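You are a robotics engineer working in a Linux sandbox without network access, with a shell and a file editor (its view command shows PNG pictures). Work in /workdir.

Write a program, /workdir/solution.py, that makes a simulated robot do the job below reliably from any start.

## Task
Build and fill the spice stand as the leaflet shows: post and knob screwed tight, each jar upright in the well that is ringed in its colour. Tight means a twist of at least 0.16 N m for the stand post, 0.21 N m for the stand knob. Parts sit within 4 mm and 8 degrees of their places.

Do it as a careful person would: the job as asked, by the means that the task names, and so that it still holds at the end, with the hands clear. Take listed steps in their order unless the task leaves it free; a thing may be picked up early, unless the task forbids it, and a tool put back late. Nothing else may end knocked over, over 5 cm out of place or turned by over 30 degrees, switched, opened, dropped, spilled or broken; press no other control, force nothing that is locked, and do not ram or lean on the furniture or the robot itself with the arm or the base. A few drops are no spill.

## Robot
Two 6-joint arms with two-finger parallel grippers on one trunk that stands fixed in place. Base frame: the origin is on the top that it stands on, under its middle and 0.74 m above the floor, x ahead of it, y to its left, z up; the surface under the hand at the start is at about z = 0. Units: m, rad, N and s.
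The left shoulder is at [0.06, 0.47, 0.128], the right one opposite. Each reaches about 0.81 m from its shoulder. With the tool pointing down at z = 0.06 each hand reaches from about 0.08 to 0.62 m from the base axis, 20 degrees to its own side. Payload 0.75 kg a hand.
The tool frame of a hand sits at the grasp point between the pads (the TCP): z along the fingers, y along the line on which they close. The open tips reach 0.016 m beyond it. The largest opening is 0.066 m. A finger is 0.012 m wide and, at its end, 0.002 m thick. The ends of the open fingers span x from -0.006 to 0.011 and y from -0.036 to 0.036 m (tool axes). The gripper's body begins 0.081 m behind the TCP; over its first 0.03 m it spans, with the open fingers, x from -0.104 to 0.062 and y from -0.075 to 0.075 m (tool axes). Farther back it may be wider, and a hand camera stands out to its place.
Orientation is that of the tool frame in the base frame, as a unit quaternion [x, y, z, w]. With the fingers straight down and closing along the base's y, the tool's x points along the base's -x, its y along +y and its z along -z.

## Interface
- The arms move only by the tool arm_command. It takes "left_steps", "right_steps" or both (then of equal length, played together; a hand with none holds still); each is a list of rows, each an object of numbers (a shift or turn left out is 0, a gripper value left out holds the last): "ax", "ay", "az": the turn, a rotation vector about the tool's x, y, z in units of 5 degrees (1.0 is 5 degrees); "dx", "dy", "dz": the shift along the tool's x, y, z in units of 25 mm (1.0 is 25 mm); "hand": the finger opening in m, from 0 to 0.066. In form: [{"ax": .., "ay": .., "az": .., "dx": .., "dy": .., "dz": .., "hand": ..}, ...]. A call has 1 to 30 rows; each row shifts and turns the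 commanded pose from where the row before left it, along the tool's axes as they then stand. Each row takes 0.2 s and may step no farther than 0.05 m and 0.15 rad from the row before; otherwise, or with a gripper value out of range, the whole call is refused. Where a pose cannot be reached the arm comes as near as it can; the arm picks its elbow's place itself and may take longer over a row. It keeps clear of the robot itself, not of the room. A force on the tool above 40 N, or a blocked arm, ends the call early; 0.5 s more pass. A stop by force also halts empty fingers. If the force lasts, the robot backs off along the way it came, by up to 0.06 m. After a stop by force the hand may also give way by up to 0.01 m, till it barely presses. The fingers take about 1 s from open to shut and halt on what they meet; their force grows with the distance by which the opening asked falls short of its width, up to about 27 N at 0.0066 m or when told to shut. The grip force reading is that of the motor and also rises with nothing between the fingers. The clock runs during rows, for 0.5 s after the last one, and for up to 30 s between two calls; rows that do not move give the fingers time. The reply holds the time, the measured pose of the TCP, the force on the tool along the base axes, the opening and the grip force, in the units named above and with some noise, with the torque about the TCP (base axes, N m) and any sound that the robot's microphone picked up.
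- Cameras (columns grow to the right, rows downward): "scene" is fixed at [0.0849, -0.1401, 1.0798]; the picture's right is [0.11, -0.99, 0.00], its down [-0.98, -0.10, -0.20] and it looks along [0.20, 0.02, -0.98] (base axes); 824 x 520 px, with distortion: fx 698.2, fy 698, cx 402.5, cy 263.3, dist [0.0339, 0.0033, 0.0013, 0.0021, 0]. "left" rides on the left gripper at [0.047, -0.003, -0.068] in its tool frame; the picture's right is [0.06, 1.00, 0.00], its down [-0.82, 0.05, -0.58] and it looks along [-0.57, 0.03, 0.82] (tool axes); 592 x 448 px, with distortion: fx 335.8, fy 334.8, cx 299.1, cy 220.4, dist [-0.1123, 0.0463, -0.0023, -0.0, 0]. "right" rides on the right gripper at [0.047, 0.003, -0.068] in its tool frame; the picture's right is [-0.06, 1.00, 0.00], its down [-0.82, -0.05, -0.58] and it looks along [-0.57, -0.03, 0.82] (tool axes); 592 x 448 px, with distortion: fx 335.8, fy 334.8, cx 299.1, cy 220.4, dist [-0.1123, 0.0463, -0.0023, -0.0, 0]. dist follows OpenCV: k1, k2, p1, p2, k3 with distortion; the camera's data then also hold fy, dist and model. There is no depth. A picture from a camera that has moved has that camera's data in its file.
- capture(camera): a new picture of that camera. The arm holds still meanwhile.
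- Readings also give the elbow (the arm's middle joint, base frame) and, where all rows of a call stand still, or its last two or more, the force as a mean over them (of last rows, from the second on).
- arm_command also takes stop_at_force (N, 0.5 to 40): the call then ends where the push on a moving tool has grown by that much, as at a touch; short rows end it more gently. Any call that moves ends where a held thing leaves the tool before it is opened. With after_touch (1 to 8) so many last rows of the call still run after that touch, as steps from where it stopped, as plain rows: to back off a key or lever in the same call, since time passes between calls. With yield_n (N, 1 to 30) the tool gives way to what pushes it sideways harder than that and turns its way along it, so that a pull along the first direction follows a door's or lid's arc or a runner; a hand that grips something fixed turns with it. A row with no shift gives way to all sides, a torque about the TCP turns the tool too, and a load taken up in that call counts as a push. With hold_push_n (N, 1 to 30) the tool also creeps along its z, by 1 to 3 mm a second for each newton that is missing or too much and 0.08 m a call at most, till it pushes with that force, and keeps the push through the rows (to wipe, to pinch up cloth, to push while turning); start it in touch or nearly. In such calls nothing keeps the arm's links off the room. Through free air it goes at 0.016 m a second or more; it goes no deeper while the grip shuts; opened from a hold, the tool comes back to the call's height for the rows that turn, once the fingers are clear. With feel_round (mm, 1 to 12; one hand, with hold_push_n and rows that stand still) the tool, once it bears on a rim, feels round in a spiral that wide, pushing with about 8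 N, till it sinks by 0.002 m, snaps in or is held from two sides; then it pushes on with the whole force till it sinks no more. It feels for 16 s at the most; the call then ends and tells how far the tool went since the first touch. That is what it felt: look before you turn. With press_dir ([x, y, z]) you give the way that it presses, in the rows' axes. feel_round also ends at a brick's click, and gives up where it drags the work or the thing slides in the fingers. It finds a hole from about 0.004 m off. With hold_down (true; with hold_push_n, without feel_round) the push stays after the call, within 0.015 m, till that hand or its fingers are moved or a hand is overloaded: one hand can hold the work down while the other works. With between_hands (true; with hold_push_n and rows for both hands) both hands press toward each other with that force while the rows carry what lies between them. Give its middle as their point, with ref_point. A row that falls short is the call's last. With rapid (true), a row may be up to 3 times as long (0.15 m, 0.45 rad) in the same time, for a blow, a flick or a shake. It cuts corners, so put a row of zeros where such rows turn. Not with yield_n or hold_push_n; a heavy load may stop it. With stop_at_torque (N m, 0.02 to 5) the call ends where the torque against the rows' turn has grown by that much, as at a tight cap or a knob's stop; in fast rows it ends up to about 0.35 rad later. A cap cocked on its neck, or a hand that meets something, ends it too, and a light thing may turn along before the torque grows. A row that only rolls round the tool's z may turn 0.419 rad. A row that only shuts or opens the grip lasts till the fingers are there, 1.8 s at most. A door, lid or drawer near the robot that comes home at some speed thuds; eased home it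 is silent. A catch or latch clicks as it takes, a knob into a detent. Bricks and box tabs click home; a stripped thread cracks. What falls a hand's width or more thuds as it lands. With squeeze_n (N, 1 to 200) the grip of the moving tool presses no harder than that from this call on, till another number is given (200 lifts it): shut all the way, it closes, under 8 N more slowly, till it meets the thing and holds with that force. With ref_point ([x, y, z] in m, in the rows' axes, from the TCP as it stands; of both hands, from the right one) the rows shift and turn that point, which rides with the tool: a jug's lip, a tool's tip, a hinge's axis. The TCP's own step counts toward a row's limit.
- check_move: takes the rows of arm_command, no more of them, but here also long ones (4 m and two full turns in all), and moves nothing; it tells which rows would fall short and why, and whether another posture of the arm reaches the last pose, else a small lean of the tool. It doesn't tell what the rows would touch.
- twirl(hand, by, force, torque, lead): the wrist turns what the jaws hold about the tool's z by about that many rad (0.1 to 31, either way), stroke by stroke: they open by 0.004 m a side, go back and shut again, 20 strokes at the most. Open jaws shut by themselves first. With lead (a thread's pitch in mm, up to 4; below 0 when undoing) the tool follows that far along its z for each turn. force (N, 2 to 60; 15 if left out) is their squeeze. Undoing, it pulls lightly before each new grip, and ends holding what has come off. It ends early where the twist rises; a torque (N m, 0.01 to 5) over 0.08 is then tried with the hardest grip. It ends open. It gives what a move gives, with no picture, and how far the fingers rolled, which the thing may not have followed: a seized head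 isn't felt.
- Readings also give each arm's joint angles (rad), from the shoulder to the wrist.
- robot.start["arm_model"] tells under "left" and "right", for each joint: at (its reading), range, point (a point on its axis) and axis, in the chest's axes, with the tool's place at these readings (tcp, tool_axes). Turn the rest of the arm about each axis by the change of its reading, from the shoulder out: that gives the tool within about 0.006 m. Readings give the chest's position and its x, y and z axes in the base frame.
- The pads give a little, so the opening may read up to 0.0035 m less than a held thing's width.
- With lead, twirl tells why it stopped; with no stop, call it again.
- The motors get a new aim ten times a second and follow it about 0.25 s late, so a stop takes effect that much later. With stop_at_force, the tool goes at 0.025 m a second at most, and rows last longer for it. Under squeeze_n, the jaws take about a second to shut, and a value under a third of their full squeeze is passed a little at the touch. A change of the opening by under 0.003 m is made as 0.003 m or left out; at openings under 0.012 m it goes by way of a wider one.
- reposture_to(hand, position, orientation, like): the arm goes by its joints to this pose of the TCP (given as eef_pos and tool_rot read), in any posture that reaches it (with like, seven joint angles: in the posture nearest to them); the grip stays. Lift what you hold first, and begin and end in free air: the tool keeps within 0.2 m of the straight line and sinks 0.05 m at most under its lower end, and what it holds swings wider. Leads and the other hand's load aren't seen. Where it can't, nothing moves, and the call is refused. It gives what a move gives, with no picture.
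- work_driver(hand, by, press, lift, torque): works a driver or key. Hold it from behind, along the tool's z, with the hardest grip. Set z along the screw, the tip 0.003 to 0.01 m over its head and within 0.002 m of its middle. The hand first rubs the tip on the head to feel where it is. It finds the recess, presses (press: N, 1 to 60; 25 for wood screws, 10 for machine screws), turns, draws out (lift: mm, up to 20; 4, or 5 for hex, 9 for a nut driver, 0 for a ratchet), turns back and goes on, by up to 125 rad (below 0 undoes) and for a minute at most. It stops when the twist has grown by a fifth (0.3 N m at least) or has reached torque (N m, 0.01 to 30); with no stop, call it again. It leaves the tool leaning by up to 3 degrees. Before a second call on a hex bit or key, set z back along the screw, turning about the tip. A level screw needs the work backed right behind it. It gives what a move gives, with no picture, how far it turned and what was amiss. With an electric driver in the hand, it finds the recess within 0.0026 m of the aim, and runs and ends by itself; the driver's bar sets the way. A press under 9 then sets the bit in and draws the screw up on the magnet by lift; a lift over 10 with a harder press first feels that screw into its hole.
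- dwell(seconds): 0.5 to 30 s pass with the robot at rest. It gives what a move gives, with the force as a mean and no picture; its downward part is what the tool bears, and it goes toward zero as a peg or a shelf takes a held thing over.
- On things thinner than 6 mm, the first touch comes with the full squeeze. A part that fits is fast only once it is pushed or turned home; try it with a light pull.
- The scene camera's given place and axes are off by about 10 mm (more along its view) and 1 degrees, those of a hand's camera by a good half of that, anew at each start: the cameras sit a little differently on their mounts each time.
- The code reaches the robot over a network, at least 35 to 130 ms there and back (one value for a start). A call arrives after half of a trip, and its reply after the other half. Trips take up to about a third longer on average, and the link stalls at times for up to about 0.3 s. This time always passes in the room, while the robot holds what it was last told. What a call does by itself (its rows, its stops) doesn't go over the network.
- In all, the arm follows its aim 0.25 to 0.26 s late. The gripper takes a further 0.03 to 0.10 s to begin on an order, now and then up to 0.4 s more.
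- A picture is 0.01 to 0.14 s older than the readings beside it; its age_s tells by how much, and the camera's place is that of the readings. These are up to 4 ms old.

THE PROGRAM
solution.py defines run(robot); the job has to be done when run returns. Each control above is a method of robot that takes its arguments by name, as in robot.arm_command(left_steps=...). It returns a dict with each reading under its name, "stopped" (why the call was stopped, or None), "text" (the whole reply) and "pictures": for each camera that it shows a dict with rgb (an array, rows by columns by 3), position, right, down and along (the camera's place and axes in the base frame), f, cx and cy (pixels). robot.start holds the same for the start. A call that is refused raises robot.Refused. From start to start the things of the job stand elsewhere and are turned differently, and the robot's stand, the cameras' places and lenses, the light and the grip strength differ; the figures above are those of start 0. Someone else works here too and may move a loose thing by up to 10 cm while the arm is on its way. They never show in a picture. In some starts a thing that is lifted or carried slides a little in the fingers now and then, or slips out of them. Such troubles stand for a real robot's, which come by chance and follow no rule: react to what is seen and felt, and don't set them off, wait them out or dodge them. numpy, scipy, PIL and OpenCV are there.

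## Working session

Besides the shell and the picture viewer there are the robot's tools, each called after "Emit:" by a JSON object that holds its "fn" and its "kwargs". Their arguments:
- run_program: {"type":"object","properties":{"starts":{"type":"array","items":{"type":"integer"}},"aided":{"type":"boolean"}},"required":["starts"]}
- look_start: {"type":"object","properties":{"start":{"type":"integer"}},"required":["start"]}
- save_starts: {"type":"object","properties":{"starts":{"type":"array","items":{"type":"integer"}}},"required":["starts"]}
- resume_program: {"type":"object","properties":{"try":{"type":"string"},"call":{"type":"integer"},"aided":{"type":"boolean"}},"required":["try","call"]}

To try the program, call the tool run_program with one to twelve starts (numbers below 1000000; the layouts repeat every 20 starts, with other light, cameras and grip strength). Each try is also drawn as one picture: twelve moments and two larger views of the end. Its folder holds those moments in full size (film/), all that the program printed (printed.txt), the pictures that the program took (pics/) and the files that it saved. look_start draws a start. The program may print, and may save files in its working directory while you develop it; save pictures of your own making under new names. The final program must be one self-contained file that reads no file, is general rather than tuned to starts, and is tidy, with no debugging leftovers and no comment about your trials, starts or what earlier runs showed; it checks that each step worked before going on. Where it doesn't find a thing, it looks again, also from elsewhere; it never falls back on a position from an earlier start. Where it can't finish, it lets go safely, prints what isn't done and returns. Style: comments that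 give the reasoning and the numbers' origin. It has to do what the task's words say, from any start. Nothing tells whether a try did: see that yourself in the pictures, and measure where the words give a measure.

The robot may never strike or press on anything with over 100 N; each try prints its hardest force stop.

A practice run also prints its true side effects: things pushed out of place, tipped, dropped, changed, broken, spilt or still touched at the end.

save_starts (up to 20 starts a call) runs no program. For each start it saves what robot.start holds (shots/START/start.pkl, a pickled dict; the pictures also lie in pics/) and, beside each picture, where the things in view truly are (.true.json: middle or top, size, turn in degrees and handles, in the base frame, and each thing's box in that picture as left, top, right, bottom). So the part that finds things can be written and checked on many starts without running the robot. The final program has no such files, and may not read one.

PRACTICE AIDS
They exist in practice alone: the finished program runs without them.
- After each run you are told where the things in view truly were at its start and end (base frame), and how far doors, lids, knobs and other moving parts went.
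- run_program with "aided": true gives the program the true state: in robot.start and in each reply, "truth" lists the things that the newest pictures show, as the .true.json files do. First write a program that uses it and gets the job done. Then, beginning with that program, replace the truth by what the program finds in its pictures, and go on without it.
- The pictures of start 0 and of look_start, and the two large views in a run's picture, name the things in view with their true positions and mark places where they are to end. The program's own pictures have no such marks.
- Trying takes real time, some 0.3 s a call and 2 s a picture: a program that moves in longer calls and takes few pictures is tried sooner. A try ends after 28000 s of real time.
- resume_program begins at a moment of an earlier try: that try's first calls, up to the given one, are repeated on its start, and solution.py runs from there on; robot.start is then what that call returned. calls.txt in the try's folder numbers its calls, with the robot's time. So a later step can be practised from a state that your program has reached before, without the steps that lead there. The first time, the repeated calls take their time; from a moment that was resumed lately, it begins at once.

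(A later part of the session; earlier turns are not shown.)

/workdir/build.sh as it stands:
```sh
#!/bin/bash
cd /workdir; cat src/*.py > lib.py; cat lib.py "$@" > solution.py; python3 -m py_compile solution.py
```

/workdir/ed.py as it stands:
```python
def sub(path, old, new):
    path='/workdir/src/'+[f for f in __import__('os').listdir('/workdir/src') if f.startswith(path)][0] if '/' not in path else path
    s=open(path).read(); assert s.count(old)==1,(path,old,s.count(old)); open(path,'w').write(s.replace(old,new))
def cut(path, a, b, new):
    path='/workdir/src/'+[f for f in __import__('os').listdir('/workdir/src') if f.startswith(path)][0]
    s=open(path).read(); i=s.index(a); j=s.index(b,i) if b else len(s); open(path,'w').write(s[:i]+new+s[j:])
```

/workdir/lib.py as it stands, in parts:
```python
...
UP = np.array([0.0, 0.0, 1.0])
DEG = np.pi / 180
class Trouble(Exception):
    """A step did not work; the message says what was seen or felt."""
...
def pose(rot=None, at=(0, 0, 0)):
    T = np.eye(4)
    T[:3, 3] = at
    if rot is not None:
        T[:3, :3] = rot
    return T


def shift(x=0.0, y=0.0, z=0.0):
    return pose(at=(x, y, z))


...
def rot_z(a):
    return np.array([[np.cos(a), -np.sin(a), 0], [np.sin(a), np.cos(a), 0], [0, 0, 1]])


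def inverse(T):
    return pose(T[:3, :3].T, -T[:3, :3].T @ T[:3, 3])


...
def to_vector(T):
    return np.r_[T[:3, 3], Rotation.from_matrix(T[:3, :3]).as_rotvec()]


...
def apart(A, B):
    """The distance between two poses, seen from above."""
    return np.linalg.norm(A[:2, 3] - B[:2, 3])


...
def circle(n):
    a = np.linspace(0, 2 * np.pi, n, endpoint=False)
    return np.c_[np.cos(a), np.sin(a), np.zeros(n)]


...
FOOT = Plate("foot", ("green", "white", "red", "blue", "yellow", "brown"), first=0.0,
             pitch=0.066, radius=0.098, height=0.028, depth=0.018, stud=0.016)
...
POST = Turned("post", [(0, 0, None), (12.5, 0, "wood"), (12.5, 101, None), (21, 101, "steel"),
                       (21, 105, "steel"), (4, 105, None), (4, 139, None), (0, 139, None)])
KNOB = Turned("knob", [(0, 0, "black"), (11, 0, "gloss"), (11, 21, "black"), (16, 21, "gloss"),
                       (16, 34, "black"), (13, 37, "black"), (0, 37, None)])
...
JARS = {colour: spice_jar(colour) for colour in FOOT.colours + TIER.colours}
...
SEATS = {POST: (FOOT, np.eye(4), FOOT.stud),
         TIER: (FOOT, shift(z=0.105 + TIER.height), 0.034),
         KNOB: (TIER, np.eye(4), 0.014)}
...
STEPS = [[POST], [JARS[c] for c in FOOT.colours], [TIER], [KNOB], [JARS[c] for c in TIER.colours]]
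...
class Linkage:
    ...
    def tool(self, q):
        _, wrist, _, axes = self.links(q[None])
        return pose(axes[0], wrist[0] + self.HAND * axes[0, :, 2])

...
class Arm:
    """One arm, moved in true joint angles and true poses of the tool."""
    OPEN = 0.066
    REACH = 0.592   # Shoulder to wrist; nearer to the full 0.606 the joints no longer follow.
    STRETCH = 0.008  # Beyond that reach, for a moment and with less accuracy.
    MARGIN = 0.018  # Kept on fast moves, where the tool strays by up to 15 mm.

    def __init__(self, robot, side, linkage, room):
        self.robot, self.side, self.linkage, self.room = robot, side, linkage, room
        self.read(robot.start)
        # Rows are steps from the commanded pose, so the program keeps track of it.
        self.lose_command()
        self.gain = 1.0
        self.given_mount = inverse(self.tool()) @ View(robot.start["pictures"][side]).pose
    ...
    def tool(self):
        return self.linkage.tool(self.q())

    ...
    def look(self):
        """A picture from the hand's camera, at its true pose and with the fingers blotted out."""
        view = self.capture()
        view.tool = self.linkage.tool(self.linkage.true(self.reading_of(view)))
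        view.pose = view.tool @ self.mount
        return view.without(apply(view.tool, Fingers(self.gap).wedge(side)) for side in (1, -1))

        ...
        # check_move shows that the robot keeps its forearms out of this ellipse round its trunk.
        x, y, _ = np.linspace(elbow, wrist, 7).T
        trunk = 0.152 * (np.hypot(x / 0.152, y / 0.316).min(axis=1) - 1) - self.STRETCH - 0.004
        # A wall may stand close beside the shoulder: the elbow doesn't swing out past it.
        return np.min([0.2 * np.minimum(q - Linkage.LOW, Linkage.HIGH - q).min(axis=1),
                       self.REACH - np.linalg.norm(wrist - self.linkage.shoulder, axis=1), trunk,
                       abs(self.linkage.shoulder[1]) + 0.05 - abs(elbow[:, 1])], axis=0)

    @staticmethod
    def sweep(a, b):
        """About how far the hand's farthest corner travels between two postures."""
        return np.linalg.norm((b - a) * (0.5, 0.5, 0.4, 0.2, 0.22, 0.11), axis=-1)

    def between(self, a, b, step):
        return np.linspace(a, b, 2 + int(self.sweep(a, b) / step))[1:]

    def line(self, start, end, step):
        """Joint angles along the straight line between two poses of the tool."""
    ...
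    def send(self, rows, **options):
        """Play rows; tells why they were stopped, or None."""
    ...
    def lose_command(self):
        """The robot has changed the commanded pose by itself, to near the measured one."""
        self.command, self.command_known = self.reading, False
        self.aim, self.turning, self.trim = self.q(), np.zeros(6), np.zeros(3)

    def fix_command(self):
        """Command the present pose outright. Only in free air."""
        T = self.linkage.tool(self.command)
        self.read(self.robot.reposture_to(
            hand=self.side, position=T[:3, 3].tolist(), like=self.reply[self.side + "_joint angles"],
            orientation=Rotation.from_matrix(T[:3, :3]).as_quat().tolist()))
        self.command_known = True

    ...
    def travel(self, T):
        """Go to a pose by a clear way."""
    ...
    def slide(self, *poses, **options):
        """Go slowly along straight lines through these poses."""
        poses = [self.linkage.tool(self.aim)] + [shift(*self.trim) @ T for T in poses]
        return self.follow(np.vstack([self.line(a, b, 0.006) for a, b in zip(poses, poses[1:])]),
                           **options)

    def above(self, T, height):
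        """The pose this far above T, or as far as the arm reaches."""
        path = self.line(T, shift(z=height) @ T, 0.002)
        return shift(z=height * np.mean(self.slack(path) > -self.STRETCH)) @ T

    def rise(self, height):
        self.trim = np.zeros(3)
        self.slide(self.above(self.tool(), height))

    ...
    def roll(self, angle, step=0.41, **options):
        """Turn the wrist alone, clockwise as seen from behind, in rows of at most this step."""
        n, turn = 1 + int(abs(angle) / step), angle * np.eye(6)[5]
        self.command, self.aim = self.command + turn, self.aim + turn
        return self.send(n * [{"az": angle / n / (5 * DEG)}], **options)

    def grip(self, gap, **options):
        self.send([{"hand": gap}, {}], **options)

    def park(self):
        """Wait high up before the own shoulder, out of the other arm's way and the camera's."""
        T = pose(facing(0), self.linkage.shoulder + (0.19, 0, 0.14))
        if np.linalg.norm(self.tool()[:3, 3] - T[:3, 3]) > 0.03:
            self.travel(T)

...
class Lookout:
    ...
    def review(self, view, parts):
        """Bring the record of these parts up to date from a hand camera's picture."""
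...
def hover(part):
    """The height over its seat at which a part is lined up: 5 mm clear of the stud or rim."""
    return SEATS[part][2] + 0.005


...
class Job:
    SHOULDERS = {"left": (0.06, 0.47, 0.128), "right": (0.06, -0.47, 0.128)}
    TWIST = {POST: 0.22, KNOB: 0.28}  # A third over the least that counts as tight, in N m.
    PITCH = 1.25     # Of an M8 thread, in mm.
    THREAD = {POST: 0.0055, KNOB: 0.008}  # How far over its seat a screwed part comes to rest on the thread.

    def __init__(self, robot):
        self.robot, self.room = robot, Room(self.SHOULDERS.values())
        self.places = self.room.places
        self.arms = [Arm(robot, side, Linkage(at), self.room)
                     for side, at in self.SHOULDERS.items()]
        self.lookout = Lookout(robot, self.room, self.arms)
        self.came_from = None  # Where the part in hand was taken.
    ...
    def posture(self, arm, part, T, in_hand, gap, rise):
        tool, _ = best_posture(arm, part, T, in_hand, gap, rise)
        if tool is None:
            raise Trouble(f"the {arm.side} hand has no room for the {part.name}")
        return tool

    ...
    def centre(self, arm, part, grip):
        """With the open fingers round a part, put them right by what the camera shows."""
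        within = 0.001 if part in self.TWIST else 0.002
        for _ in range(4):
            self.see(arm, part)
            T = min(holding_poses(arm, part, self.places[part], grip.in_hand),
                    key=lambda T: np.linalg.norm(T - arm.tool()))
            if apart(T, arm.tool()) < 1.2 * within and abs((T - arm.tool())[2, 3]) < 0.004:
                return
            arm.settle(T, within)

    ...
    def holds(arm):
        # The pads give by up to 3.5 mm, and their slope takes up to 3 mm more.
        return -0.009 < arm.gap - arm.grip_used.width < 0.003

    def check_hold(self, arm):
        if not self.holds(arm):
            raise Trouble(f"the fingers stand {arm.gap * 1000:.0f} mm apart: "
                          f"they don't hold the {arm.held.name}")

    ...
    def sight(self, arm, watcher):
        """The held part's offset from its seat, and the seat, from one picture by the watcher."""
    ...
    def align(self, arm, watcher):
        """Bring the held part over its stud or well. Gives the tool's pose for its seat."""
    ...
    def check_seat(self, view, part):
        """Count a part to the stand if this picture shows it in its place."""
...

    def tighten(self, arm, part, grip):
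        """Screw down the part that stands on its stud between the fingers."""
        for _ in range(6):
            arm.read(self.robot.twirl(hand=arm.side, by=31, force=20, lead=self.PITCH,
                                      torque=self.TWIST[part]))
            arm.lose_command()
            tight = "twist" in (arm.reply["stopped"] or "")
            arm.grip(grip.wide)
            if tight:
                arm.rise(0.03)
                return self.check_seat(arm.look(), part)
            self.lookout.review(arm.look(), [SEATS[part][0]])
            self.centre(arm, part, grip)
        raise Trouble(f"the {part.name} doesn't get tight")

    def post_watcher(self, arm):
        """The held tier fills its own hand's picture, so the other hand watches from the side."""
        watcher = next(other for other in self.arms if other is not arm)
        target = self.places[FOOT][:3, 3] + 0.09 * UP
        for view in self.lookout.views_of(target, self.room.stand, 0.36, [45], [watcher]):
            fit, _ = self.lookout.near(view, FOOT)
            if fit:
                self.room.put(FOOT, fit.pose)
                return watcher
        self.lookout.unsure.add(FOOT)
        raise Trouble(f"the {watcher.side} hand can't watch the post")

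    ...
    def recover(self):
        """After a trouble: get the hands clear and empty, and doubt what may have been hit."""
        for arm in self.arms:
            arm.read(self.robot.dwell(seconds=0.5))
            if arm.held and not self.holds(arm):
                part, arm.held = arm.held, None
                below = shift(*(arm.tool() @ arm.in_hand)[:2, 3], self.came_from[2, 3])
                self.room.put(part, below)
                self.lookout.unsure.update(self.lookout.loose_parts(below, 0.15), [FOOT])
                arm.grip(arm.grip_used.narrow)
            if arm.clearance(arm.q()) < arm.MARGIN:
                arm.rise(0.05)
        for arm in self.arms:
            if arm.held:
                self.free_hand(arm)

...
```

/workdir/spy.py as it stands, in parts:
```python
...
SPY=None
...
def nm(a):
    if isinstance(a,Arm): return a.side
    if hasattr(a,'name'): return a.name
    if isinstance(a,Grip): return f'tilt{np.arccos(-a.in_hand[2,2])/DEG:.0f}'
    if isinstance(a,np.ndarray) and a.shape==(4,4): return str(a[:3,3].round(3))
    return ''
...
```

```bash
cd /workdir && cat > t23.py <<'E'
import re,sys
for s in sys.argv[1:]:
    print('==',s); line=''
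    for l in open(f'runs/{s}/log.txt'):
        w=l.split()
        if not w: continue
        if w[0] in('grip','push','turn','step','hard'):
            F=eval(re.search(r'F (\[.*?\])',l)[1]); M=eval(re.search(r'M (\[.*?\])',l)[1])
            if w[0]=='step': line+=f" {float(w[3]):.2f}:{M[2]:.2f}"
            elif w[0]=='turn': line+=f" | r{float(w[3]):.1f} M{M[2]:.2f} Fz{F[2]:.0f}"+('*' if 'twist' in l or 'torque' in l else '')
            elif w[0]=='push': line+=f" push Fz{F[2]:.0f}"
            elif w[0]=='hard': line+=f"\n   hard M{M[2]:.2f}"
        elif w[0]=='TRUE':
            t=[eval(x) for x in re.findall(r"\('.*?\)",l)]
            print(line,'=>',*[f"{n[0]}({c[0]*1000:.0f},{c[1]*1000:.0f},{c[2]*1000:.0f}){y:.0f}" for n,c,y,_ in t]); line=''
        elif 'Trouble' in l or 'install' in l: print(l.strip()[:100])
E
python3 t23.py 019_start{0,7,16,4} | cut -c1-420
```

```text
== 019_start0
[53 t105 cpu14] install post
 | r1.5 M0.00 Fz5 | r2.8 M0.02 Fz4 => f(332,-112,22)-86 t(340,-457,14)-69 p(332,-112,102)132
 | r-1.2 M0.03 Fz-0 | r0.4 M0.03 Fz-1 | r2.1 M0.02 Fz1 | r2.8 M0.04 Fz2 => f(332,-112,22)-86 t(340,-457,14)-69 p(332,-112,101)178
 | r-1.2 M-0.02 Fz0 | r0.4 M0.03 Fz0 | r2.0 M0.03 Fz3 | r2.8 M0.08 Fz1 => f(332,-112,22)-87 t(340,-457,14)-69 p(332,-112,100)-138
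 | r-1.2 M0.01 Fz0 | r0.4 M0.07 Fz0 | r2.0 M0.03 Fz0 | r2.8 M0.01 Fz2 => f(332,-113,22)-87 t(340,-457,14)-69 p(332,-113,99)-92
 | r-1.2 M0.04 Fz-0 | r0.4 M0.05 Fz-0 | r2.0 M0.02 Fz0 | r2.8 M0.14 Fz1 => f(332,-113,22)-87 t(340,-457,14)-69 p(332,-113,98)-43
 | r-2.7 M-0.06 Fz-1* => f(332,-113,22)-87 t(340,-457,14)-69 p(332,-113,98)-45

   hard M-0.14 -2.69:0.16 -2.67:0.23 -2.64:0.23 -2.61:0.24 -2.58:0.24 -2.55:0.27 -2.53:0.30 -2.49:0.31 -2.47:0.35 -2.43:0.29 -2.41:0.30 -2.38:0.33 -2.36:0.53 => f(332,-113,22)-87 t(340,-457,14)-69 p(332,-113,98)-63
[179 t264 cpu18] install tier
[206 t308 cpu20] install knob
 | r1.7 M0.05 Fz9 | r2.8 M0.00 Fz4 => f(332,-113,22)-87 t(333,-113,143)-87 k(332,-113,179)129
 | r-1.2 M0.03 Fz7 | r0.4 M0.03 Fz-0 | r2.1 M0.05 Fz-0 | r2.8 M0.03 Fz2 => f(332,-113,22)-87 t(333,-113,143)-87 k(332,-113,178)171
 | r-1.2 M0.06 Fz-1 | r0.4 M0.02 Fz1 | r2.0 M0.05 Fz1 | r2.8 M0.05 Fz0 => f(332,-113,22)-87 t(333,-113,143)-87 k(332,-113,176)-146
 | r-1.2 M0.04 Fz0 | r0.4 M0.02 Fz0 | r2.0 M0.06 Fz2 | r2.8 M0.02 Fz3 => f(332,-113,22)-87 t(333,-113,143)-87 k(332,-113,175)-106
 | r-1.2 M0.09 Fz0 | r0.4 M0.03 Fz-1 | r2.0 M0.05 Fz-1 | r2.8 M0.01 Fz-2 => f(332,-113,22)-87 t(333,-113,143)-87 k(332,-113,174)-65
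 | r-1.2 M0.04 Fz0 | r0.4 M0.08 Fz0 | r2.0 M0.03 Fz1 | r2.8 M0.02 Fz0 => f(332,-113,22)-87 t(333,-113,143)-87 k(332,-113,173)-24
 | r-1.2 M0.03 Fz0 | r0.4 M0.03 Fz-0 | r2.0 M0.07 Fz-2 | r2.8 M0.06 Fz0 => f(333,-114,22)-88 t(333,-114,143)-88 k(333,-114,172)21
 | r-1.2 M0.05 Fz1 | r0.4 M0.08 Fz0 | r1.9 M0.06 Fz-1* => f(325,-113,23)-100 t(326,-112,144)-100 k(326,-112,173)-104

   hard M0.18 1.89:0.18 1.93:0.02 1.94:0.19 1.97:0.36 2.00:0.30 2.02:0.32 2.05:0.43 2.08:0.44 2.11:0.41 2.14:0.42 2.17:0.40 2.20:0.49 => f(327,-110,22)-103 t(327,-109,143)-104 k(327,-110,172)-121
== 019_start7
[53 t111 cpu15] install post
 | r1.7 M0.03 Fz4 | r2.8 M0.05 Fz1 => f(332,-112,22)-86 t(338,-443,14)-59 p(332,-112,102)139
 | r-1.2 M0.07 Fz5 | r0.4 M0.04 Fz3 | r2.1 M0.01 Fz1 | r2.8 M0.01 Fz6 => f(332,-112,22)-86 t(338,-443,14)-59 p(332,-112,101)-180
 | r-1.2 M0.08 Fz-0 | r0.4 M0.06 Fz-0 | r2.0 M0.07 Fz-0 | r2.8 M0.01 Fz0 => f(332,-112,22)-86 t(338,-443,14)-59 p(332,-112,100)-139
 | r-1.2 M0.03 Fz0 | r0.4 M0.06 Fz2 | r2.0 M0.05 Fz2 | r2.8 M0.02 Fz0 => f(332,-112,22)-86 t(338,-443,14)-59 p(332,-112,99)-98
 | r-1.2 M0.04 Fz-1 | r0.4 M0.05 Fz1 | r2.0 M0.03 Fz0 | r2.8 M0.11 Fz1 => f(332,-112,22)-86 t(338,-443,14)-59 p(332,-112,98)-49
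 | r-2.6 M-0.15 Fz-1* => f(332,-112,22)-86 t(338,-443,14)-59 p(332,-112,98)-58

   hard M-0.20 -2.60:0.04 -2.58:0.25 -2.56:0.31 -2.52:0.27 -2.50:0.32 -2.46:0.33 -2.44:0.34 -2.41:0.29 -2.38:0.35 -2.36:0.53 => f(332,-112,22)-86 t(338,-443,14)-59 p(332,-112,98)-69
[147 t232 cpu19] install tier
[174 t277 cpu21] install knob
 | r1.7 M0.02 Fz6 | r2.8 M0.08 Fz14 => f(332,-112,22)-86 t(332,-111,143)-87 k(332,-112,179)139
 | r-1.2 M0.05 Fz1 | r0.4 M0.01 Fz4 | r2.1 M0.06 Fz2 | r2.8 M0.03 Fz2 => f(332,-112,22)-86 t(332,-111,143)-87 k(332,-112,178)180
 | r-1.2 M0.02 Fz0 | r0.4 M0.05 Fz1 | r2.0 M0.02 Fz0 | r2.8 M0.05 Fz0 => f(332,-112,22)-86 t(332,-111,143)-87 k(332,-112,176)-139
 | r-1.2 M0.05 Fz1 | r0.4 M0.04 Fz1 | r2.0 M0.05 Fz0 | r2.8 M0.02 Fz-0 => f(332,-112,22)-86 t(332,-111,143)-87 k(332,-112,175)-98
 | r-1.2 M0.04 Fz0 | r0.4 M0.03 Fz0 | r2.0 M0.06 Fz0 | r2.8 M0.05 Fz0 => f(332,-112,22)-86 t(332,-111,143)-87 k(332,-112,174)-57
 | r-1.2 M0.06 Fz2 | r0.4 M0.02 Fz0 | r2.0 M0.05 Fz4 | r2.8 M0.04 Fz5 => f(332,-112,22)-86 t(332,-111,143)-87 k(332,-112,173)-18
 | r-1.2 M0.07 Fz2 | r0.4 M0.03 Fz-1 | r2.0 M0.03 Fz-0 | r2.8 M0.04 Fz2 => f(332,-112,22)-86 t(332,-111,143)-87 k(332,-112,172)22
 | r-1.2 M0.12 Fz-1 | r0.4 M0.21 Fz-0 | r1.5 M0.06 Fz-3 => f(331,-125,26)-95 t(327,-120,147)-96 k(327,-120,175)-93

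   hard M0.00 1.53:0.07 1.56:0.07 1.59:0.10 1.62:0.11 1.65:0.11 1.68:0.10 1.71:0.12 1.74:0.14 1.76:0.12 1.80:0.10 1.83:0.13 1.85:0.16 1.88:0.13 1.91:0.15 1.95:0.12 1.98:0.13 2.01:0.12 2.04:0.12 2.07:0.13 2.10:0.15 2.12:0.12 2.15:0.12 2.19:0.16 2.22:0.12 2.25:0.12 2.28:0.11 2.31:0.08 2.34:0.15 2.37:0.08 2.40:0.06 2.43:0.05 2.46:0.05 2.49:0.08 2.52:0.05 2.55:0.06 2.58:0.03 2.62:-0.03 2.65:0.01 2.68:0.02 2.71:0.01 => f(
 | r-2.8 M-0.17 Fz-4* => f(339,-124,22)-91 t(339,-124,143)-92 k(339,-124,172)-87

   hard M-0.05 -2.79:0.15 -2.77:0.30 -2.74:0.28 -2.71:0.33 -2.69:0.33 -2.66:0.35 -2.63:0.38 -2.60:0.47 => f(339,-124,22)-91 t(339,-124,143)-92 k(339,-124,172)-98
== 019_start16
[54 t120 cpu15] install post
 push Fz-2 | r1.6 M0.02 Fz-2 | r2.8 M0.05 Fz-3 => f(332,-12,22)-87 t(354,-366,14)-64 p(332,-12,102)138
 push Fz5 | r-1.2 M0.00 Fz3 | r0.4 M0.02 Fz4 | r2.0 M0.06 Fz8 | r2.8 M0.07 Fz7 => f(332,-12,22)-87 t(354,-366,14)-64 p(332,-12,101)-179
 push Fz7 | r-1.2 M0.05 Fz2 | r0.4 M0.07 Fz1 | r2.0 M0.04 Fz-2 | r2.8 M0.04 Fz-2 => f(332,-12,22)-87 t(354,-366,14)-64 p(332,-12,100)-137
 push Fz2 | r-1.2 M0.04 Fz-1 | r0.4 M0.03 Fz-2 | r2.0 M0.03 Fz0 | r2.8 M0.05 Fz-0 => f(332,-12,22)-87 t(354,-366,14)-64 p(332,-12,99)-96
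 push Fz6 | r-1.2 M0.04 Fz8 | r0.4 M-0.03 Fz1 | r2.0 M0.05 Fz10 | r2.8 M0.13 Fz4 => f(332,-11,22)-87 t(354,-366,14)-64 p(332,-11,98)-52
 push Fz7 | r-2.6 M-0.15 Fz0* => f(332,-11,22)-87 t(354,-366,14)-64 p(332,-11,98)-56

   hard M-0.13 -2.65:0.16 -2.62:0.17 -2.59:0.17 -2.56:0.19 -2.53:0.26 -2.50:0.25 -2.48:0.25 -2.44:0.29 -2.42:0.27 -2.39:0.28 -2.35:0.26 -2.32:0.25 -2.30:0.33 -2.28:0.46 => f(332,-12,22)-87 t(354,-366,14)-64 p(332,-12,98)-76
[198 t299 cpu20] install tier
[227 t347 cpu22] install knob
 push Fz9 | r1.5 M0.05 Fz9 | r2.8 M0.05 Fz-12 => f(332,-12,22)-87 t(332,-12,143)-87 k(332,-12,179)125
 push Fz7 | r-1.2 M0.02 Fz-7 | r0.4 M0.02 Fz-7 | r2.1 M0.01 Fz-0 | r2.8 M0.06 Fz-5 => f(331,-12,22)-86 t(331,-12,143)-86 k(331,-12,178)165
 push Fz8 | r-1.2 M0.06 Fz2 | r0.4 M0.03 Fz-1 | r2.0 M0.08 Fz-0 | r2.8 M0.02 Fz-0 => f(331,-12,22)-86 t(331,-12,143)-86 k(331,-12,176)-155
 push Fz7 | r-1.2 M0.08 Fz2 | r0.4 M0.09 Fz-0 | r2.0 M0.01 Fz-2 | r2.8 M0.05 Fz-6 => f(331,-12,22)-86 t(331,-12,143)-86 k(331,-12,175)-113
 push Fz7 | r-1.2 M0.07 Fz1 | r0.4 M0.05 Fz-3 | r2.0 M0.03 Fz-0 | r2.8 M0.04 Fz-0 => f(330,-12,22)-86 t(330,-13,143)-86 k(330,-12,174)-70
 push Fz7 | r-1.2 M0.00 Fz2 | r0.4 M0.00 Fz-6 | r2.0 M0.05 Fz-2 | r2.8 M0.07 Fz-4 => f(330,-12,22)-86 t(330,-13,143)-86 k(330,-12,173)-29
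 push Fz7 | r-1.2 M0.02 Fz-7 | r0.4 M0.02 Fz-10 | r2.0 M0.05 Fz1 | r2.8 M0.04 Fz5 => f(330,-12,22)-86 t(330,-13,143)-86 k(330,-12,172)12
 push Fz6 | r-1.2 M0.08 Fz6 | r-0.8 M-0.09 Fz-2* => f(330,-12,22)-86 t(330,-13,143)-86 k(330,-12,172)-88

   hard M-0.08 -0.80:0.15 -0.78:0.13 -0.75:0.14 -0.71:0.12 -0.68:0.17 -0.66:0.13 -0.63:0.14 -0.60:0.17 -0.57:0.25 -0.55:0.24 -0.52:0.28 -0.48:0.34 -0.46:0.32 -0.43:0.37 -0.40:0.36 -0.37:0.40 -0.35:0.45 -0.32:0.45 -0.29:0.48 => f(330,-12,22)-86 t(330,-12,143)-86 k(330,-12,172)-115
== 019_start4
[53 t105 cpu15] install post
 push Fz3 | r1.5 M0.04 Fz1 | r2.8 M0.03 Fz3 => f(331,-62,22)-86 t(330,-396,14)-63 p(331,-62,102)136
 push Fz15 | r-1.2 M0.05 Fz10 | r0.4 M0.05 Fz9 | r2.1 M0.07 Fz14 | r2.8 M0.05 Fz7 => f(331,-62,22)-86 t(330,-396,14)-63 p(331,-62,101)176
 push Fz2 | r-1.2 M0.03 Fz-10 | r0.4 M0.05 Fz-2 | r2.0 M0.01 Fz-5 | r2.8 M0.08 Fz-7 => f(328,-63,22)-84 t(330,-396,14)-63 p(328,-63,100)-141
 push Fz2 | r-1.2 M0.05 Fz-2 | r0.4 M0.07 Fz-6 | r2.1 M0.04 Fz-10 | r2.8 M0.06 Fz-3 => f(326,-64,22)-84 t(330,-396,14)-63 p(326,-64,99)-101
 push Fz0 | r-1.2 M0.07 Fz-4 | r0.4 M0.04 Fz-13 | r2.1 M0.04 Fz-16 | r2.6 M-0.25 Fz4* => f(322,-65,22)-90 t(330,-396,14)-63 p(322,-65,98)-49

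   hard M-0.20 2.60:0.19 2.62:0.23 2.65:0.26 2.68:0.27 2.71:0.32 2.74:0.30 2.77:0.31 2.80:0.32 2.83:0.28 => f(322,-65,22)-90 t(330,-396,14)-63 p(322,-65,98)-62
 push Fz11 | r-2.8 M-0.26 Fz1* => f(322,-65,22)-90 t(330,-396,14)-63 p(322,-65,98)-53

   hard M-0.25 -2.79:0.12 -2.77:0.25 -2.74:0.33 -2.71:0.24 -2.69:0.32 -2.65:0.33 -2.62:0.30 -2.60:0.43 -2.57:0.45 -2.54:0.44 -2.51:0.53 => f(321,-67,22)-91 t(330,-396,14)-63 p(321,-67,98)-64
[200 t277 cpu19] install tier
[228 t325 cpu20] install knob
 push Fz7 | r1.5 M0.05 Fz4 | r2.8 M0.03 Fz0 => f(321,-67,22)-91 t(321,-67,143)-91 k(321,-67,179)125
 push Fz11 | r-1.2 M0.05 Fz4 | r0.4 M0.05 Fz4 | r2.0 M0.08 Fz1 | r2.8 M0.07 Fz0 => f(321,-67,22)-91 t(321,-67,143)-91 k(321,-67,177)166
 push Fz5 | r-1.2 M0.05 Fz1 | r0.4 M0.03 Fz2 | r2.1 M0.06 Fz0 | r2.8 M0.02 Fz5 => f(320,-68,22)-90 t(319,-67,143)-90 k(320,-68,176)-153
 push Fz17 | r-1.2 M0.05 Fz13 | r0.4 M0.00 Fz6 | r2.0 M0.02 Fz8 | r2.8 M0.06 Fz6 => f(320,-68,22)-90 t(319,-67,143)-90 k(320,-68,175)-113
 push Fz11 | r-1.2 M0.03 Fz0 | r0.4 M0.08 Fz-0 | r2.1 M0.08 Fz6 | r2.8 M0.03 Fz1 => f(320,-68,22)-90 t(319,-67,143)-90 k(320,-68,174)-71
 push Fz7 | r-1.2 M0.05 Fz3 | r0.4 M0.03 Fz4 | r2.0 M0.05 Fz1 | r2.8 M0.01 Fz5 => f(318,-68,22)-89 t(317,-67,143)-89 k(318,-68,173)-29
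 push Fz17 | r-1.2 M0.05 Fz7 | r0.4 M0.03 Fz8 | r2.0 M0.04 Fz8 | r2.8 M0.02 Fz7 => f(318,-68,22)-89 t(318,-67,143)144 k(318,-68,172)10
 push Fz7 | r-1.2 M-0.18 Fz0* => f(318,-70,22)-91 t(318,-70,143)142 k(318,-70,172)-79

   hard M-0.16 -1.25:0.16 -1.22:0.15 -1.20:0.20 -1.17:0.20 -1.14:0.24 -1.11:0.27 -1.08:0.32 -1.05:0.32 -1.02:0.39 -0.99:0.41 -0.97:0.40 -0.94:0.39 -0.91:0.42 -0.88:0.49 => f(318,-70,22)-91 t(318,-70,143)142 k(318,-70,172)-99
```

```bash
cd /workdir && python3 t23.py 019_start1 | cut -c1-330; for s in 0 7 5 4 16 1; do echo $s; grep -E "^   grip|install|tighten" runs/019_start$s/log.txt | awk '{printf "%s ", ($1=="grip")? $2 : $2"_"$4}'; echo; done; awk '/t208 roll/,/grip t243/' runs/019_start5/log.txt | cut -c1-150; sed -n 122,156p runs/019_start5/calls.txt | tr '\n' ';'
```

```text
== 019_start1
[53 t110 cpu15] install post
 | r1.5 M0.06 Fz10 | r2.8 M0.04 Fz10 => f(332,-112,22)-86 t(335,-466,14)-58 p(332,-112,102)139
 | r-1.1 M0.05 Fz15 | r0.5 M0.03 Fz14 | r2.1 M0.00 Fz10 | r2.8 M0.02 Fz4 => f(332,-112,22)-86 t(335,-466,14)-58 p(332,-112,101)-180
 | r-1.2 M0.06 Fz10 | r0.5 M0.03 Fz5 | r2.1 M0.05 Fz9 | r2.8 M0.05 Fz5 => f(332,-112,22)-86 t(335,-466,14)-58 p(332,-112,100)-140
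 | r-1.2 M0.07 Fz9 | r0.5 M0.03 Fz11 | r2.1 M0.05 Fz11 | r2.8 M-0.02 Fz7 => f(332,-112,22)-86 t(335,-466,14)-58 p(332,-112,99)-96
 | r-1.2 M0.10 Fz10 | r0.5 M0.07 Fz10 | r2.1 M0.04 Fz11 | r2.7 M-0.29 Fz-1* => f(332,-112,22)-87 t(335,-466,14)-58 p(332,-112,98)-46

   hard M-0.32 2.71:0.07 2.73:0.32 2.76:0.32 2.78:0.31 2.82:0.30 => f(332,-112,22)-87 t(335,-466,14)-58 p(332,-112,98)-51
 | r-2.8 M-0.28 Fz-2* => f(332,-112,22)-87 t(335,-466,14)-58 p(332,-112,98)-46

   hard M-0.29 -2.79:0.09 -2.77:0.30 -2.74:0.31 -2.71:0.30 -2.69:0.32 -2.65:0.30 -2.62:0.32 -2.60:0.39 -2.56:0.40 -2.54:0.39 -2.50:0.36 -2.47:0.32 -2.44:0.30 -2.41:0.29 -2.37:0.23 -2.35:0.20 -2.31:0.18 -2.28:0.22 -2.26:0.31 -2.23:0.37 -2.20:0.35 -2.17:0.38 -2.15:0.36 -2.11:0.31 -2.08:0.31 -2.05:0.30 -2.02:0.27 -1.98:0.28 -1.96:0
 | r-2.8 M-0.28 Fz1* => f(332,-112,22)-87 t(335,-466,14)-58 p(332,-112,98)-43

   hard M-0.24 -2.85:0.07 -2.84:0.22 -2.81:0.29 -2.78:0.27 -2.75:0.25 -2.71:0.29 -2.70:0.33 -2.66:0.35 -2.63:0.36 -2.61:0.39 -2.58:0.40 -2.55:0.35 -2.51:0.32 -2.48:0.31 -2.45:0.26 -2.41:0.24 -2.38:0.22 -2.36:0.21 -2.32:0.14 -2.29:0.19 -2.27:0.21 -2.24:0.32 -2.22:0.42 -2.19:0.40 -2.15:0.33 -2.12:0.35 -2.09:0.29 -2.06:0.30 -2.03:0
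 | r-2.8 M-0.22 Fz0* => f(332,-112,22)-87 t(335,-466,14)-58 p(332,-112,98)-43

   hard M-0.24 -2.86:0.05 -2.84:0.27 -2.81:0.30 -2.78:0.25 -2.76:0.33 -2.73:0.32 -2.69:0.31 -2.67:0.30 -2.64:0.33 -2.62:0.40 -2.58:0.39 -2.55:0.37 -2.52:0.38 -2.49:0.39 -2.45:0.26 -2.42:0.22 -2.39:0.27 -2.37:0.27 -2.33:0.31 -2.31:0.37 -2.28:0.42 -2.24:0.18 -2.20:0.13 -2.18:0.20 -2.15:0.16 -2.12:0.22 -2.09:0.31 -2.06:0.18 -2.03:0
 | r-2.8 M-0.27 Fz-1* => f(330,-113,22)-89 t(335,-466,14)-58 p(330,-113,98)-45

   hard M-0.27 -2.81:0.02 -2.79:0.25 -2.76:0.29 -2.73:0.26 -2.71:0.30 -2.68:0.27 -2.64:0.32 -2.62:0.35 -2.59:0.35 -2.55:0.35 -2.53:0.38 -2.49:0.37 -2.46:0.33 -2.43:0.30 -2.40:0.28 -2.37:0.22 -2.34:0.24 -2.30:0.24 -2.27:0.16 -2.24:0.20 -2.22:0.30 -2.19:0.39 -2.17:0.35 -2.13:0.36 -2.11:0.34 -2.07:0.35 -2.04:0.32 -2.01:0.31 -1.98:0
[522 t619 cpu21] install tier
[547 t659 cpu23] install knob
 | r1.5 M0.06 Fz3 | r2.8 M0.04 Fz9 => f(330,-113,22)-90 t(329,-112,143)-90 k(330,-113,179)139
 | r-1.2 M0.02 Fz1 | r0.4 M0.09 Fz11 | r2.1 M0.01 Fz15 | r2.8 M0.06 Fz3 => f(330,-113,22)-90 t(329,-112,143)-90 k(330,-113,177)178
 | r-1.2 M0.03 Fz7 | r0.5 M0.04 Fz7 | r2.1 M0.07 Fz7 | r2.8 M0.04 Fz9 => f(330,-113,22)-90 t(329,-112,143)-90 k(330,-113,176)-140
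 | r-1.2 M0.03 Fz1 | r0.4 M0.09 Fz9 | r2.1 M0.04 Fz14 | r2.8 M0.03 Fz6 => f(330,-113,22)-90 t(329,-112,143)-90 k(330,-113,175)-97
 | r-1.1 M0.02 Fz8 | r0.5 M0.00 Fz5 | r2.1 M0.06 Fz5 | r2.8 M0.04 Fz8 => f(330,-113,22)-90 t(329,-112,143)-90 k(330,-113,174)-53
 | r-1.1 M0.05 Fz6 | r0.5 M0.06 Fz11 | r2.1 M0.04 Fz15 | r2.8 M0.06 Fz1 => f(330,-113,22)-90 t(329,-112,143)-90 k(330,-113,173)-10
 | r-1.1 M0.06 Fz0 | r0.5 M0.05 Fz15 | r2.1 M0.02 Fz13 | r2.8 M0.06 Fz3 => f(330,-113,22)-90 t(329,-112,143)-90 k(330,-113,172)33
 | r-1.2 M-0.15 Fz-2* => f(330,-113,22)-90 t(329,-112,143)-90 k(330,-113,172)-59

   hard M-0.10 -1.19:0.14 -1.16:0.18 -1.13:0.15 -1.10:0.19 -1.07:0.21 -1.04:0.20 -1.02:0.34 -0.99:0.27 -0.96:0.27 -0.93:0.34 -0.90:0.34 -0.87:0.31 -0.84:0.29 -0.81:0.29 -0.78:0.27 -0.75:0.29 -0.72:0.29 -0.69:0.33 -0.67:0.35 -0.63:0.36 -0.61:0.41 -0.57:0.40 -0.55:0.41 -0.52:0.44 -0.48:0.41 -0.46:0.35 -0.42:0.31 -0.39:0.32 -0.36:0
0
t105_install t135_tighten t136 t153 t172 t191 t211 t232 t264_install t308_install t345_tighten t346 t358 t376 t391 t408 t424 t446 t463 
7
t111_install t137_tighten t138 t153 t166 t179 t193 t206 t232_install t277_install t317_tighten t318 t333 t346 t360 t373 t395 t408 t424 t528 
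5
t109_install t156_tighten t158 t174 t189 t202 t243 t271_install t315_install t350_tighten t352 t365 t379 t396 t413 t430 t444 t458 
4
t105_install t137_tighten t138 t152 t181 t197 t216 t249 t277_install t325_install t374_tighten t375 t386 t404 t419 t436 t454 t479 t497 
16
t120_install t169_tighten t171 t191 t212 t229 t244 t265 t299_install t347_install t400_tighten t402 t417 t441 t458 t476 t498 t512 t531 
1
t110_install t138_tighten t140 t155 t172 t191 t208 t239 t339 t434 t531 t619_install t659_install t690_tighten t691 t702 t718 t731 t747 t766 t783 t796 
   turn t208 roll 2.780 lag 0.020 gap 0.0405 F [2.0, -1.0, 1.8] M [0.12, 0.38, 0.05] at [ 336.4 -111.   136.4] 
   open t210 roll 2.791 lag 0.009 gap 0.0616 F [-0.3, -0.7, -0.3] M [0.14, -0.07, -0.02] at [ 336.4 -111.   136.4] 
   back t213 roll -2.796 lag -0.004 gap 0.0616 F [1.0, 2.1, 0.4] M [-0.05, 0.02, -0.03] at [ 335.3 -111.   136.4] 
      131 near foot shown 0.51 143 0.99 err [4 1 0] tilt 0.3/0 yaw -85.8/-86.0
   TRUE ('foot', [0.332, -0.112, 0.022], -86.0, 0) ('tier', [0.333, -0.449, 0.014], -70.0, 0) ('post', [0.332, -0.112, 0.099], -107.0, 0)
      132 near post shown 1.00 124 0.73 err [5 2 1] tilt 1.5/0
      139 near post shown 1.00 122 0.73 err [4 2 0] tilt 0.2/0
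      141 near post shown 1.00 125 0.74 err [5 2 1] tilt 1.4/0
      148 near post shown 1.00 119 0.70 err [5 2 0] tilt 1.2/0
   centred [-0.1 -0.5  0.3]
   grip t243 roll -2.829 lag 0.009 gap 0.0405 F [-0.3, 1.1, 4.6] M [0.03, -0.05, 0.02] at [ 336.6 -110.7  136.6] 
122 200.5 s capture;123 200.6 s capture;124 202.2 s arm_command;125 204.0 s arm_command;126 205.4 s arm_command;127 206.8 s arm_command;128 207.8 s arm_command;129 209.6 s arm_command;130 213.0 s arm_command;131 213.2 s capture;132 213.3 s capture;133 214.9 s arm_command;134 216.4 s arm_command;135 217.9 s arm_command;136 219.4 s arm_command;137 220.8 s arm_command;138 222.2 s arm_command;139 222.3 s capture;140 224.0 s arm_command;141 224.1 s capture;142 225.7 s arm_command;143 227.1 s arm_command;144 228.5 s arm_command;145 229.9 s arm_command;146 231.3 s arm_command;147 232.8 s arm_command;148 232.9 s capture;149 234.5 s arm_command;150 235.9 s arm_command;151 237.3 s arm_command;152 238.7 s arm_command;153 240.2 s arm_command;154 241.6 s arm_command;155 243.1 s arm_command;156 244.9 s arm_command;
```

```bash
cd /workdir && python3 - <<'E'
from ed import *
cut('i_','    def tighten(self, arm, part, grip):','    def post_watcher','''    def stroke(self, arm, part):
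        """Turn the gripped part as far as the wrist goes; tells whether it has become tight."""
        # The hand goes down first: otherwise the thread would draw the stand up off the table.
        arm.slide(shift(z=-0.002) @ arm.linkage.tool(arm.aim))
        easy = hard = 0
        for _ in range(60):
            left = arm.ROLL - arm.command[5]
            if left < 0.04:
                return False
            # The twist grows over the last radian of the thread; that is felt out in small steps.
            if easy < 4:
                arm.roll(0.04)
                twist = -arm.reply[arm.side + "_ft_torque"][2] * arm.tool()[2, 2]
                easy = easy + 1 if twist < self.RUNNING else 0
                hard += twist > self.TWIST[part]
                if hard == 7 or twist > self.TWIST[part] + 0.15:
                    return True
            else:
                arm.roll(left, 0.19, stop_at_torque=0.08)
                easy = 0
        raise Trouble(f"the {part.name} turns stiffly but doesn't get tight")

    def tighten(self, arm, part, grip):
        """Screw down the part that stands on its stud between the fingers. The post takes four
        turns and the knob six."""
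        for _ in range(10):
            arm.grip(0.0)
            tight = arm.holds(grip) and self.stroke(arm, part)
            arm.grip(grip.wide)
            if tight:
                arm.rise(0.03)
                return self.check_seat(arm.look(), part)
            arm.roll(-arm.ROLL - arm.command[5])
            self.lookout.review(arm.look(), [SEATS[part][0]])
            self.centre(arm, part, grip)
        raise Trouble(f"the {part.name} doesn't get tight")

''')
cut('i_','    TWIST = {','    THREAD = {','''    # In N m as the wrist reads it: half over the least that counts as tight, to allow for the
    # joint's friction; and the most that it reads on a free thread (0.04, with 0.025 of noise).
    TWIST, RUNNING = {POST: 0.24, KNOB: 0.315}, 0.11
''')
cut('i_','    @staticmethod\n    def holds(arm):','    def check_hold','')
sub('i_','if not self.holds(arm):','if not arm.holds(arm.grip_used):')
sub('i_','if arm.held and not self.holds(arm):','if arm.held and not arm.holds(arm.grip_used):')
sub('i_','within = 0.001 if part in self.TWIST else 0.002','within = 0.0012 if part in self.TWIST else 0.002')
sub('f_','''    def park(self):''','''    def holds(self, grip):
        # The pads give by up to 3.5 mm, and their slope takes up to 3 mm more.
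        return -0.009 < self.gap - grip.width < 0.003

    def park(self):''')
sub('f_','''    MARGIN = 0.018''','''    ROLL = 2.8  # Either way, a little short of the wrist's stops.
    MARGIN = 0.018''')
E
cat > x8.py <<'E'

def lower(self,arm,watcher,rest):
    part, entry = arm.held, SEATS[arm.held][2]
    T = self.posture(arm, part, self.seat(part), arm.in_hand, arm.grip_used.narrow, hover(part))
    arm.travel(arm.above(T, hover(part) + 0.025))
    rng=np.random.default_rng(SPY.n)
    for k,var in enumerate(list(rng.permutation(5))+list(rng.permutation(5))+[1,1,1]):
        T=self.align(arm,watcher); before=arm.in_hand.copy(); t0=SPY.t; foot=self.places[FOOT].copy()
        if var==0: arm.slide(shift(z=entry-0.009)@T,stop_at_force=25)
        elif var in (1,2):
            r=(0.0015,0.0025)[var-1]
            arm.slide(shift(z=entry)@T,*[shift(*(r*c+(entry-0.002-0.007*i/16)*UP))@T for i,c in enumerate(np.vstack([circle(8)]*2))],shift(z=entry-0.009)@T,stop_at_force=25)
        elif var==3:
            arm.slide(shift(z=entry-0.003)@T,stop_at_force=25)
            arm.send([{}]*3,hold_push_n=5,feel_round=3,press_dir=(-arm.tool()[2,:3]).tolist()); arm.lose_command()
        else:
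            C=T@arm.in_hand
            arm.slide(shift(z=entry-0.003)@T,*[shift(z=entry-z)@C@pose(rot_z(a*DEG))@inverse(arm.in_hand) for z,a in ((0.005,5),(0.008,-5),(0.009,0))],stop_at_force=25)
        off,seat=self.sight(arm,watcher)
        print(f'RES {var} z {off[2,3]*1000:.1f} swing {np.linalg.norm(to_vector(inverse(before)@arm.in_hand)[3:])/DEG:.1f} Fz {arm.reply[arm.side+"_contact_force"][2]} t {SPY.t-t0:.0f} foot {apart(foot,self.places[FOOT])*1000:.1f}',arm.side,nm(arm.grip_used))
        if k>=9 and off[2,3]<entry-0.005:
            arm.slide(shift(z=-0.002)@T,stop_at_force=25); return
        arm.rise(hover(part)+0.012-off[2,3])
        if not arm.command_known: arm.fix_command()
        arm.slide(shift(*rng.normal(size=2)*0.003,hover(part)+0.015)@T)
    raise Trouble('no')
Job.lower=lower
STEPS[:]=[[JARS[c] for c in ('green','yellow','red','blue')]]
E
./build.sh spy.py x8.py
```

```text
(no output)
```

Emit:
{"fn": "run_program", "kwargs": {"starts": [2,7,8], "aided": true}}

```text
start 2: the program ran to its end; ended at 829 s after 525 calls; force stops 0; side effects: none; picture: runs/020_start2/film.png
truly, at the start (base frame, m): spice stand foot middle [0.332, -0.112, 0.022], turned -86.0 degrees; spice tier middle [0.335, -0.447, 0.014], turned -56.0 degrees; green oregano jar middle [0.311, 0.172, 0.042], turned 3.0 degrees; white sea salt jar middle [0.226, 0.232, 0.042], turned 10.0 degrees; red paprika jar middle [0.396, 0.112, 0.042], turned 17.0 degrees; blue thyme jar middle [0.289, 0.315, 0.042], turned 24.0 degrees; yellow mustard jar middle [0.374, 0.255, 0.042], turned 3.0 degrees; brown cumin jar middle [0.247, 0.09, 0.042], turned 10.0 degrees; orange cayenne jar middle [0.215, 0.303, 0.042], turned 17.0 degrees;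 purple sage jar middle [0.322, 0.101, 0.042], turned 24.0 degrees; black allspice jar middle [0.237, 0.161, 0.042], turned 3.0 degrees; teal parsley jar middle [0.363, 0.326, 0.042], turned 10.0 degrees; pink ginger jar middle [0.3, 0.243, 0.042], turned 17.0 degrees; stand post middle [0.368, -0.3, 0.074], turned -81.0 degrees; stand knob middle [0.259, -0.317, 0.023], turned -81.0 degrees; pale blue jar tray middle [0.305, 0.208, 0.006], turned -81.0 degrees
truly, at the end (base frame, m): spice stand foot middle [0.332, -0.113, 0.022], turned -86.0 degrees; spice tier middle [0.335, -0.447, 0.014], turned -56.0 degrees; green oregano jar middle [0.337, -0.179, 0.048], turned 86.0 degrees; white sea salt jar middle [0.226, 0.232, 0.042], turned 10.0 degrees; red paprika jar middle [0.388, -0.077, 0.048], turned -24.0 degrees; blue thyme jar middle [0.328, -0.048, 0.048], turned -32.0 degrees; yellow mustard jar middle [0.273, -0.085, 0.048], turned -127.0 degrees; brown cumin jar middle [0.247, 0.09, 0.042], turned 10.0 degrees; orange cayenne jar middle [0.215, 0.303, 0.042], turned 17.0 degrees; purple sage jar middle [0.322, 0.101, 0.042], turned 24.0 degrees; black allspice jar middle [0.237, 0.161, 0.042], turned 3.0 degrees; teal parsley jar middle [0.363, 0.326, 0.042], turned 10.0 degrees; pink ginger jar middle [0.3, 0.243, 0.042], turned 17.0 degrees; stand post middle [0.368, -0.3, 0.074], turned -81.0 degrees; stand knob middle [0.259, -0.317, 0.023], turned -81.0 degrees; cream parts tray middle [0.329, -0.407, 0.01], turned -81.0 degrees

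start 7: the program ran to its end; ended at 761 s after 473 calls; force stops 0; side effects: none; picture: runs/020_start7/film.png
truly, at the start (base frame, m): spice stand foot middle [0.332, -0.112, 0.022], turned -86.0 degrees; spice tier middle [0.338, -0.443, 0.014], turned -59.0 degrees; green oregano jar middle [0.334, 0.129, 0.042], turned -6.0 degrees; white sea salt jar middle [0.259, 0.201, 0.042], turned 1.0 degrees; red paprika jar middle [0.409, 0.057, 0.042], turned 8.0 degrees; blue thyme jar middle [0.334, 0.273, 0.042], turned 15.0 degrees; yellow mustard jar middle [0.409, 0.201, 0.042], turned -6.0 degrees; brown cumin jar middle [0.259, 0.057, 0.042], turned 1.0 degrees; orange cayenne jar middle [0.259, 0.273, 0.042], turned 8.0 degrees; purple sage jar middle [0.334, 0.057, 0.042], turned 15.0 degrees; black allspice jar middle [0.259, 0.129, 0.042], turned -6.0 degrees; teal parsley jar middle [0.409, 0.273, 0.042], turned 1.0 degrees; pink ginger jar middle [0.334, 0.201, 0.042], turned 8.0 degrees; stand post middle [0.377, -0.298, 0.074], turned -84.0 degrees; spice leaflet middle [0.603, -0.048, 0.133], turned -88.0 degrees; pale blue jar tray middle [0.334, 0.165, 0.006], turned -90.0 degrees
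truly, at the end (base frame, m): spice stand foot middle [0.332, -0.112, 0.022], turned -86.0 degrees; spice tier middle [0.338, -0.443, 0.014], turned -59.0 degrees; green oregano jar middle [0.337, -0.178, 0.048], turned -83.0 degrees; white sea salt jar middle [0.259, 0.201, 0.042], turned 1.0 degrees; red paprika jar middle [0.388, -0.076, 0.048], turned -4.0 degrees; blue thyme jar middle [0.329, -0.046, 0.048], turned -46.0 degrees; yellow mustard jar middle [0.273, -0.084, 0.048], turned -109.0 degrees; brown cumin jar middle [0.259, 0.057, 0.042], turned 1.0 degrees; orange cayenne jar middle [0.259, 0.273, 0.042], turned 8.0 degrees; purple sage jar middle [0.306, 0.071, 0.042], turned 17.0 degrees; black allspice jar middle [0.259, 0.129, 0.042], turned -6.0 degrees; teal parsley jar middle [0.409, 0.273, 0.042], turned 1.0 degrees; pink ginger jar middle [0.334, 0.201, 0.042], turned 8.0 degrees; stand post middle [0.377, -0.298, 0.074], turned -84.0 degrees; stand knob middle [0.268, -0.31, 0.023], turned -84.0 degrees; cream parts tray middle [0.334, -0.404, 0.01], turned -84.0 degrees

start 8: the program ran to its end; ended at 33 s after 32 calls; force stops 0; side effects: none; picture: runs/020_start8/film.png
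truly, at the start (base frame, m): spice stand foot middle [0.332, -0.112, 0.022], turned -86.0 degrees; spice tier middle [0.339, -0.444, 0.014], turned -64.0 degrees; green oregano jar middle [0.315, 0.163, 0.042], turned -1.0 degrees; white sea salt jar middle [0.234, 0.228, 0.042], turned 6.0 degrees; red paprika jar middle [0.396, 0.098, 0.042], turned 13.0 degrees; blue thyme jar middle [0.302, 0.307, 0.042], turned 20.0 degrees; yellow mustard jar middle [0.383, 0.242, 0.042], turned -1.0 degrees; brown cumin jar middle [0.247, 0.085, 0.042], turned 6.0 degrees; orange cayenne jar middle [0.227, 0.3, 0.042], turned 13.0 degrees; purple sage jar middle [0.321, 0.092, 0.042], turned 20.0 degrees; black allspice jar middle [0.24, 0.157, 0.042], turned -1.0 degrees; teal parsley jar middle [0.377, 0.313, 0.042], turned 6.0 degrees; pink ginger jar middle [0.309, 0.235, 0.042], turned 13.0 degrees; stand post middle [0.393, -0.303, 0.074], turned -89.0 degrees; stand knob middle [0.283, -0.304, 0.023], turned -89.0 degrees; spice leaflet middle [0.602, -0.1, 0.133], turned -86.0 degrees
truly, at the end (base frame, m): spice stand foot middle [0.332, -0.112, 0.022], turned -86.0 degrees; spice tier middle [0.339, -0.444, 0.014], turned -64.0 degrees; green oregano jar middle [0.315, 0.163, 0.042], turned -1.0 degrees; white sea salt jar middle [0.234, 0.228, 0.042], turned 6.0 degrees; red paprika jar middle [0.396, 0.098, 0.042], turned 13.0 degrees; blue thyme jar middle [0.302, 0.307, 0.042], turned 20.0 degrees; yellow mustard jar middle [0.383, 0.242, 0.042], turned -1.0 degrees; brown cumin jar middle [0.247, 0.085, 0.042], turned 6.0 degrees; orange cayenne jar middle [0.227, 0.3, 0.042], turned 13.0 degrees; purple sage jar middle [0.321, 0.092, 0.042], turned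 20.0 degrees; black allspice jar middle [0.24, 0.157, 0.042], turned -1.0 degrees; teal parsley jar middle [0.377, 0.313, 0.042], turned 6.0 degrees; pink ginger jar middle [0.309, 0.235, 0.042], turned 13.0 degrees; stand post middle [0.393, -0.303, 0.074], turned -89.0 degrees; stand knob middle [0.283, -0.304, 0.023], turned -89.0 degrees; cream parts tray middle [0.339, -0.404, 0.01], turned -89.0 degrees
```

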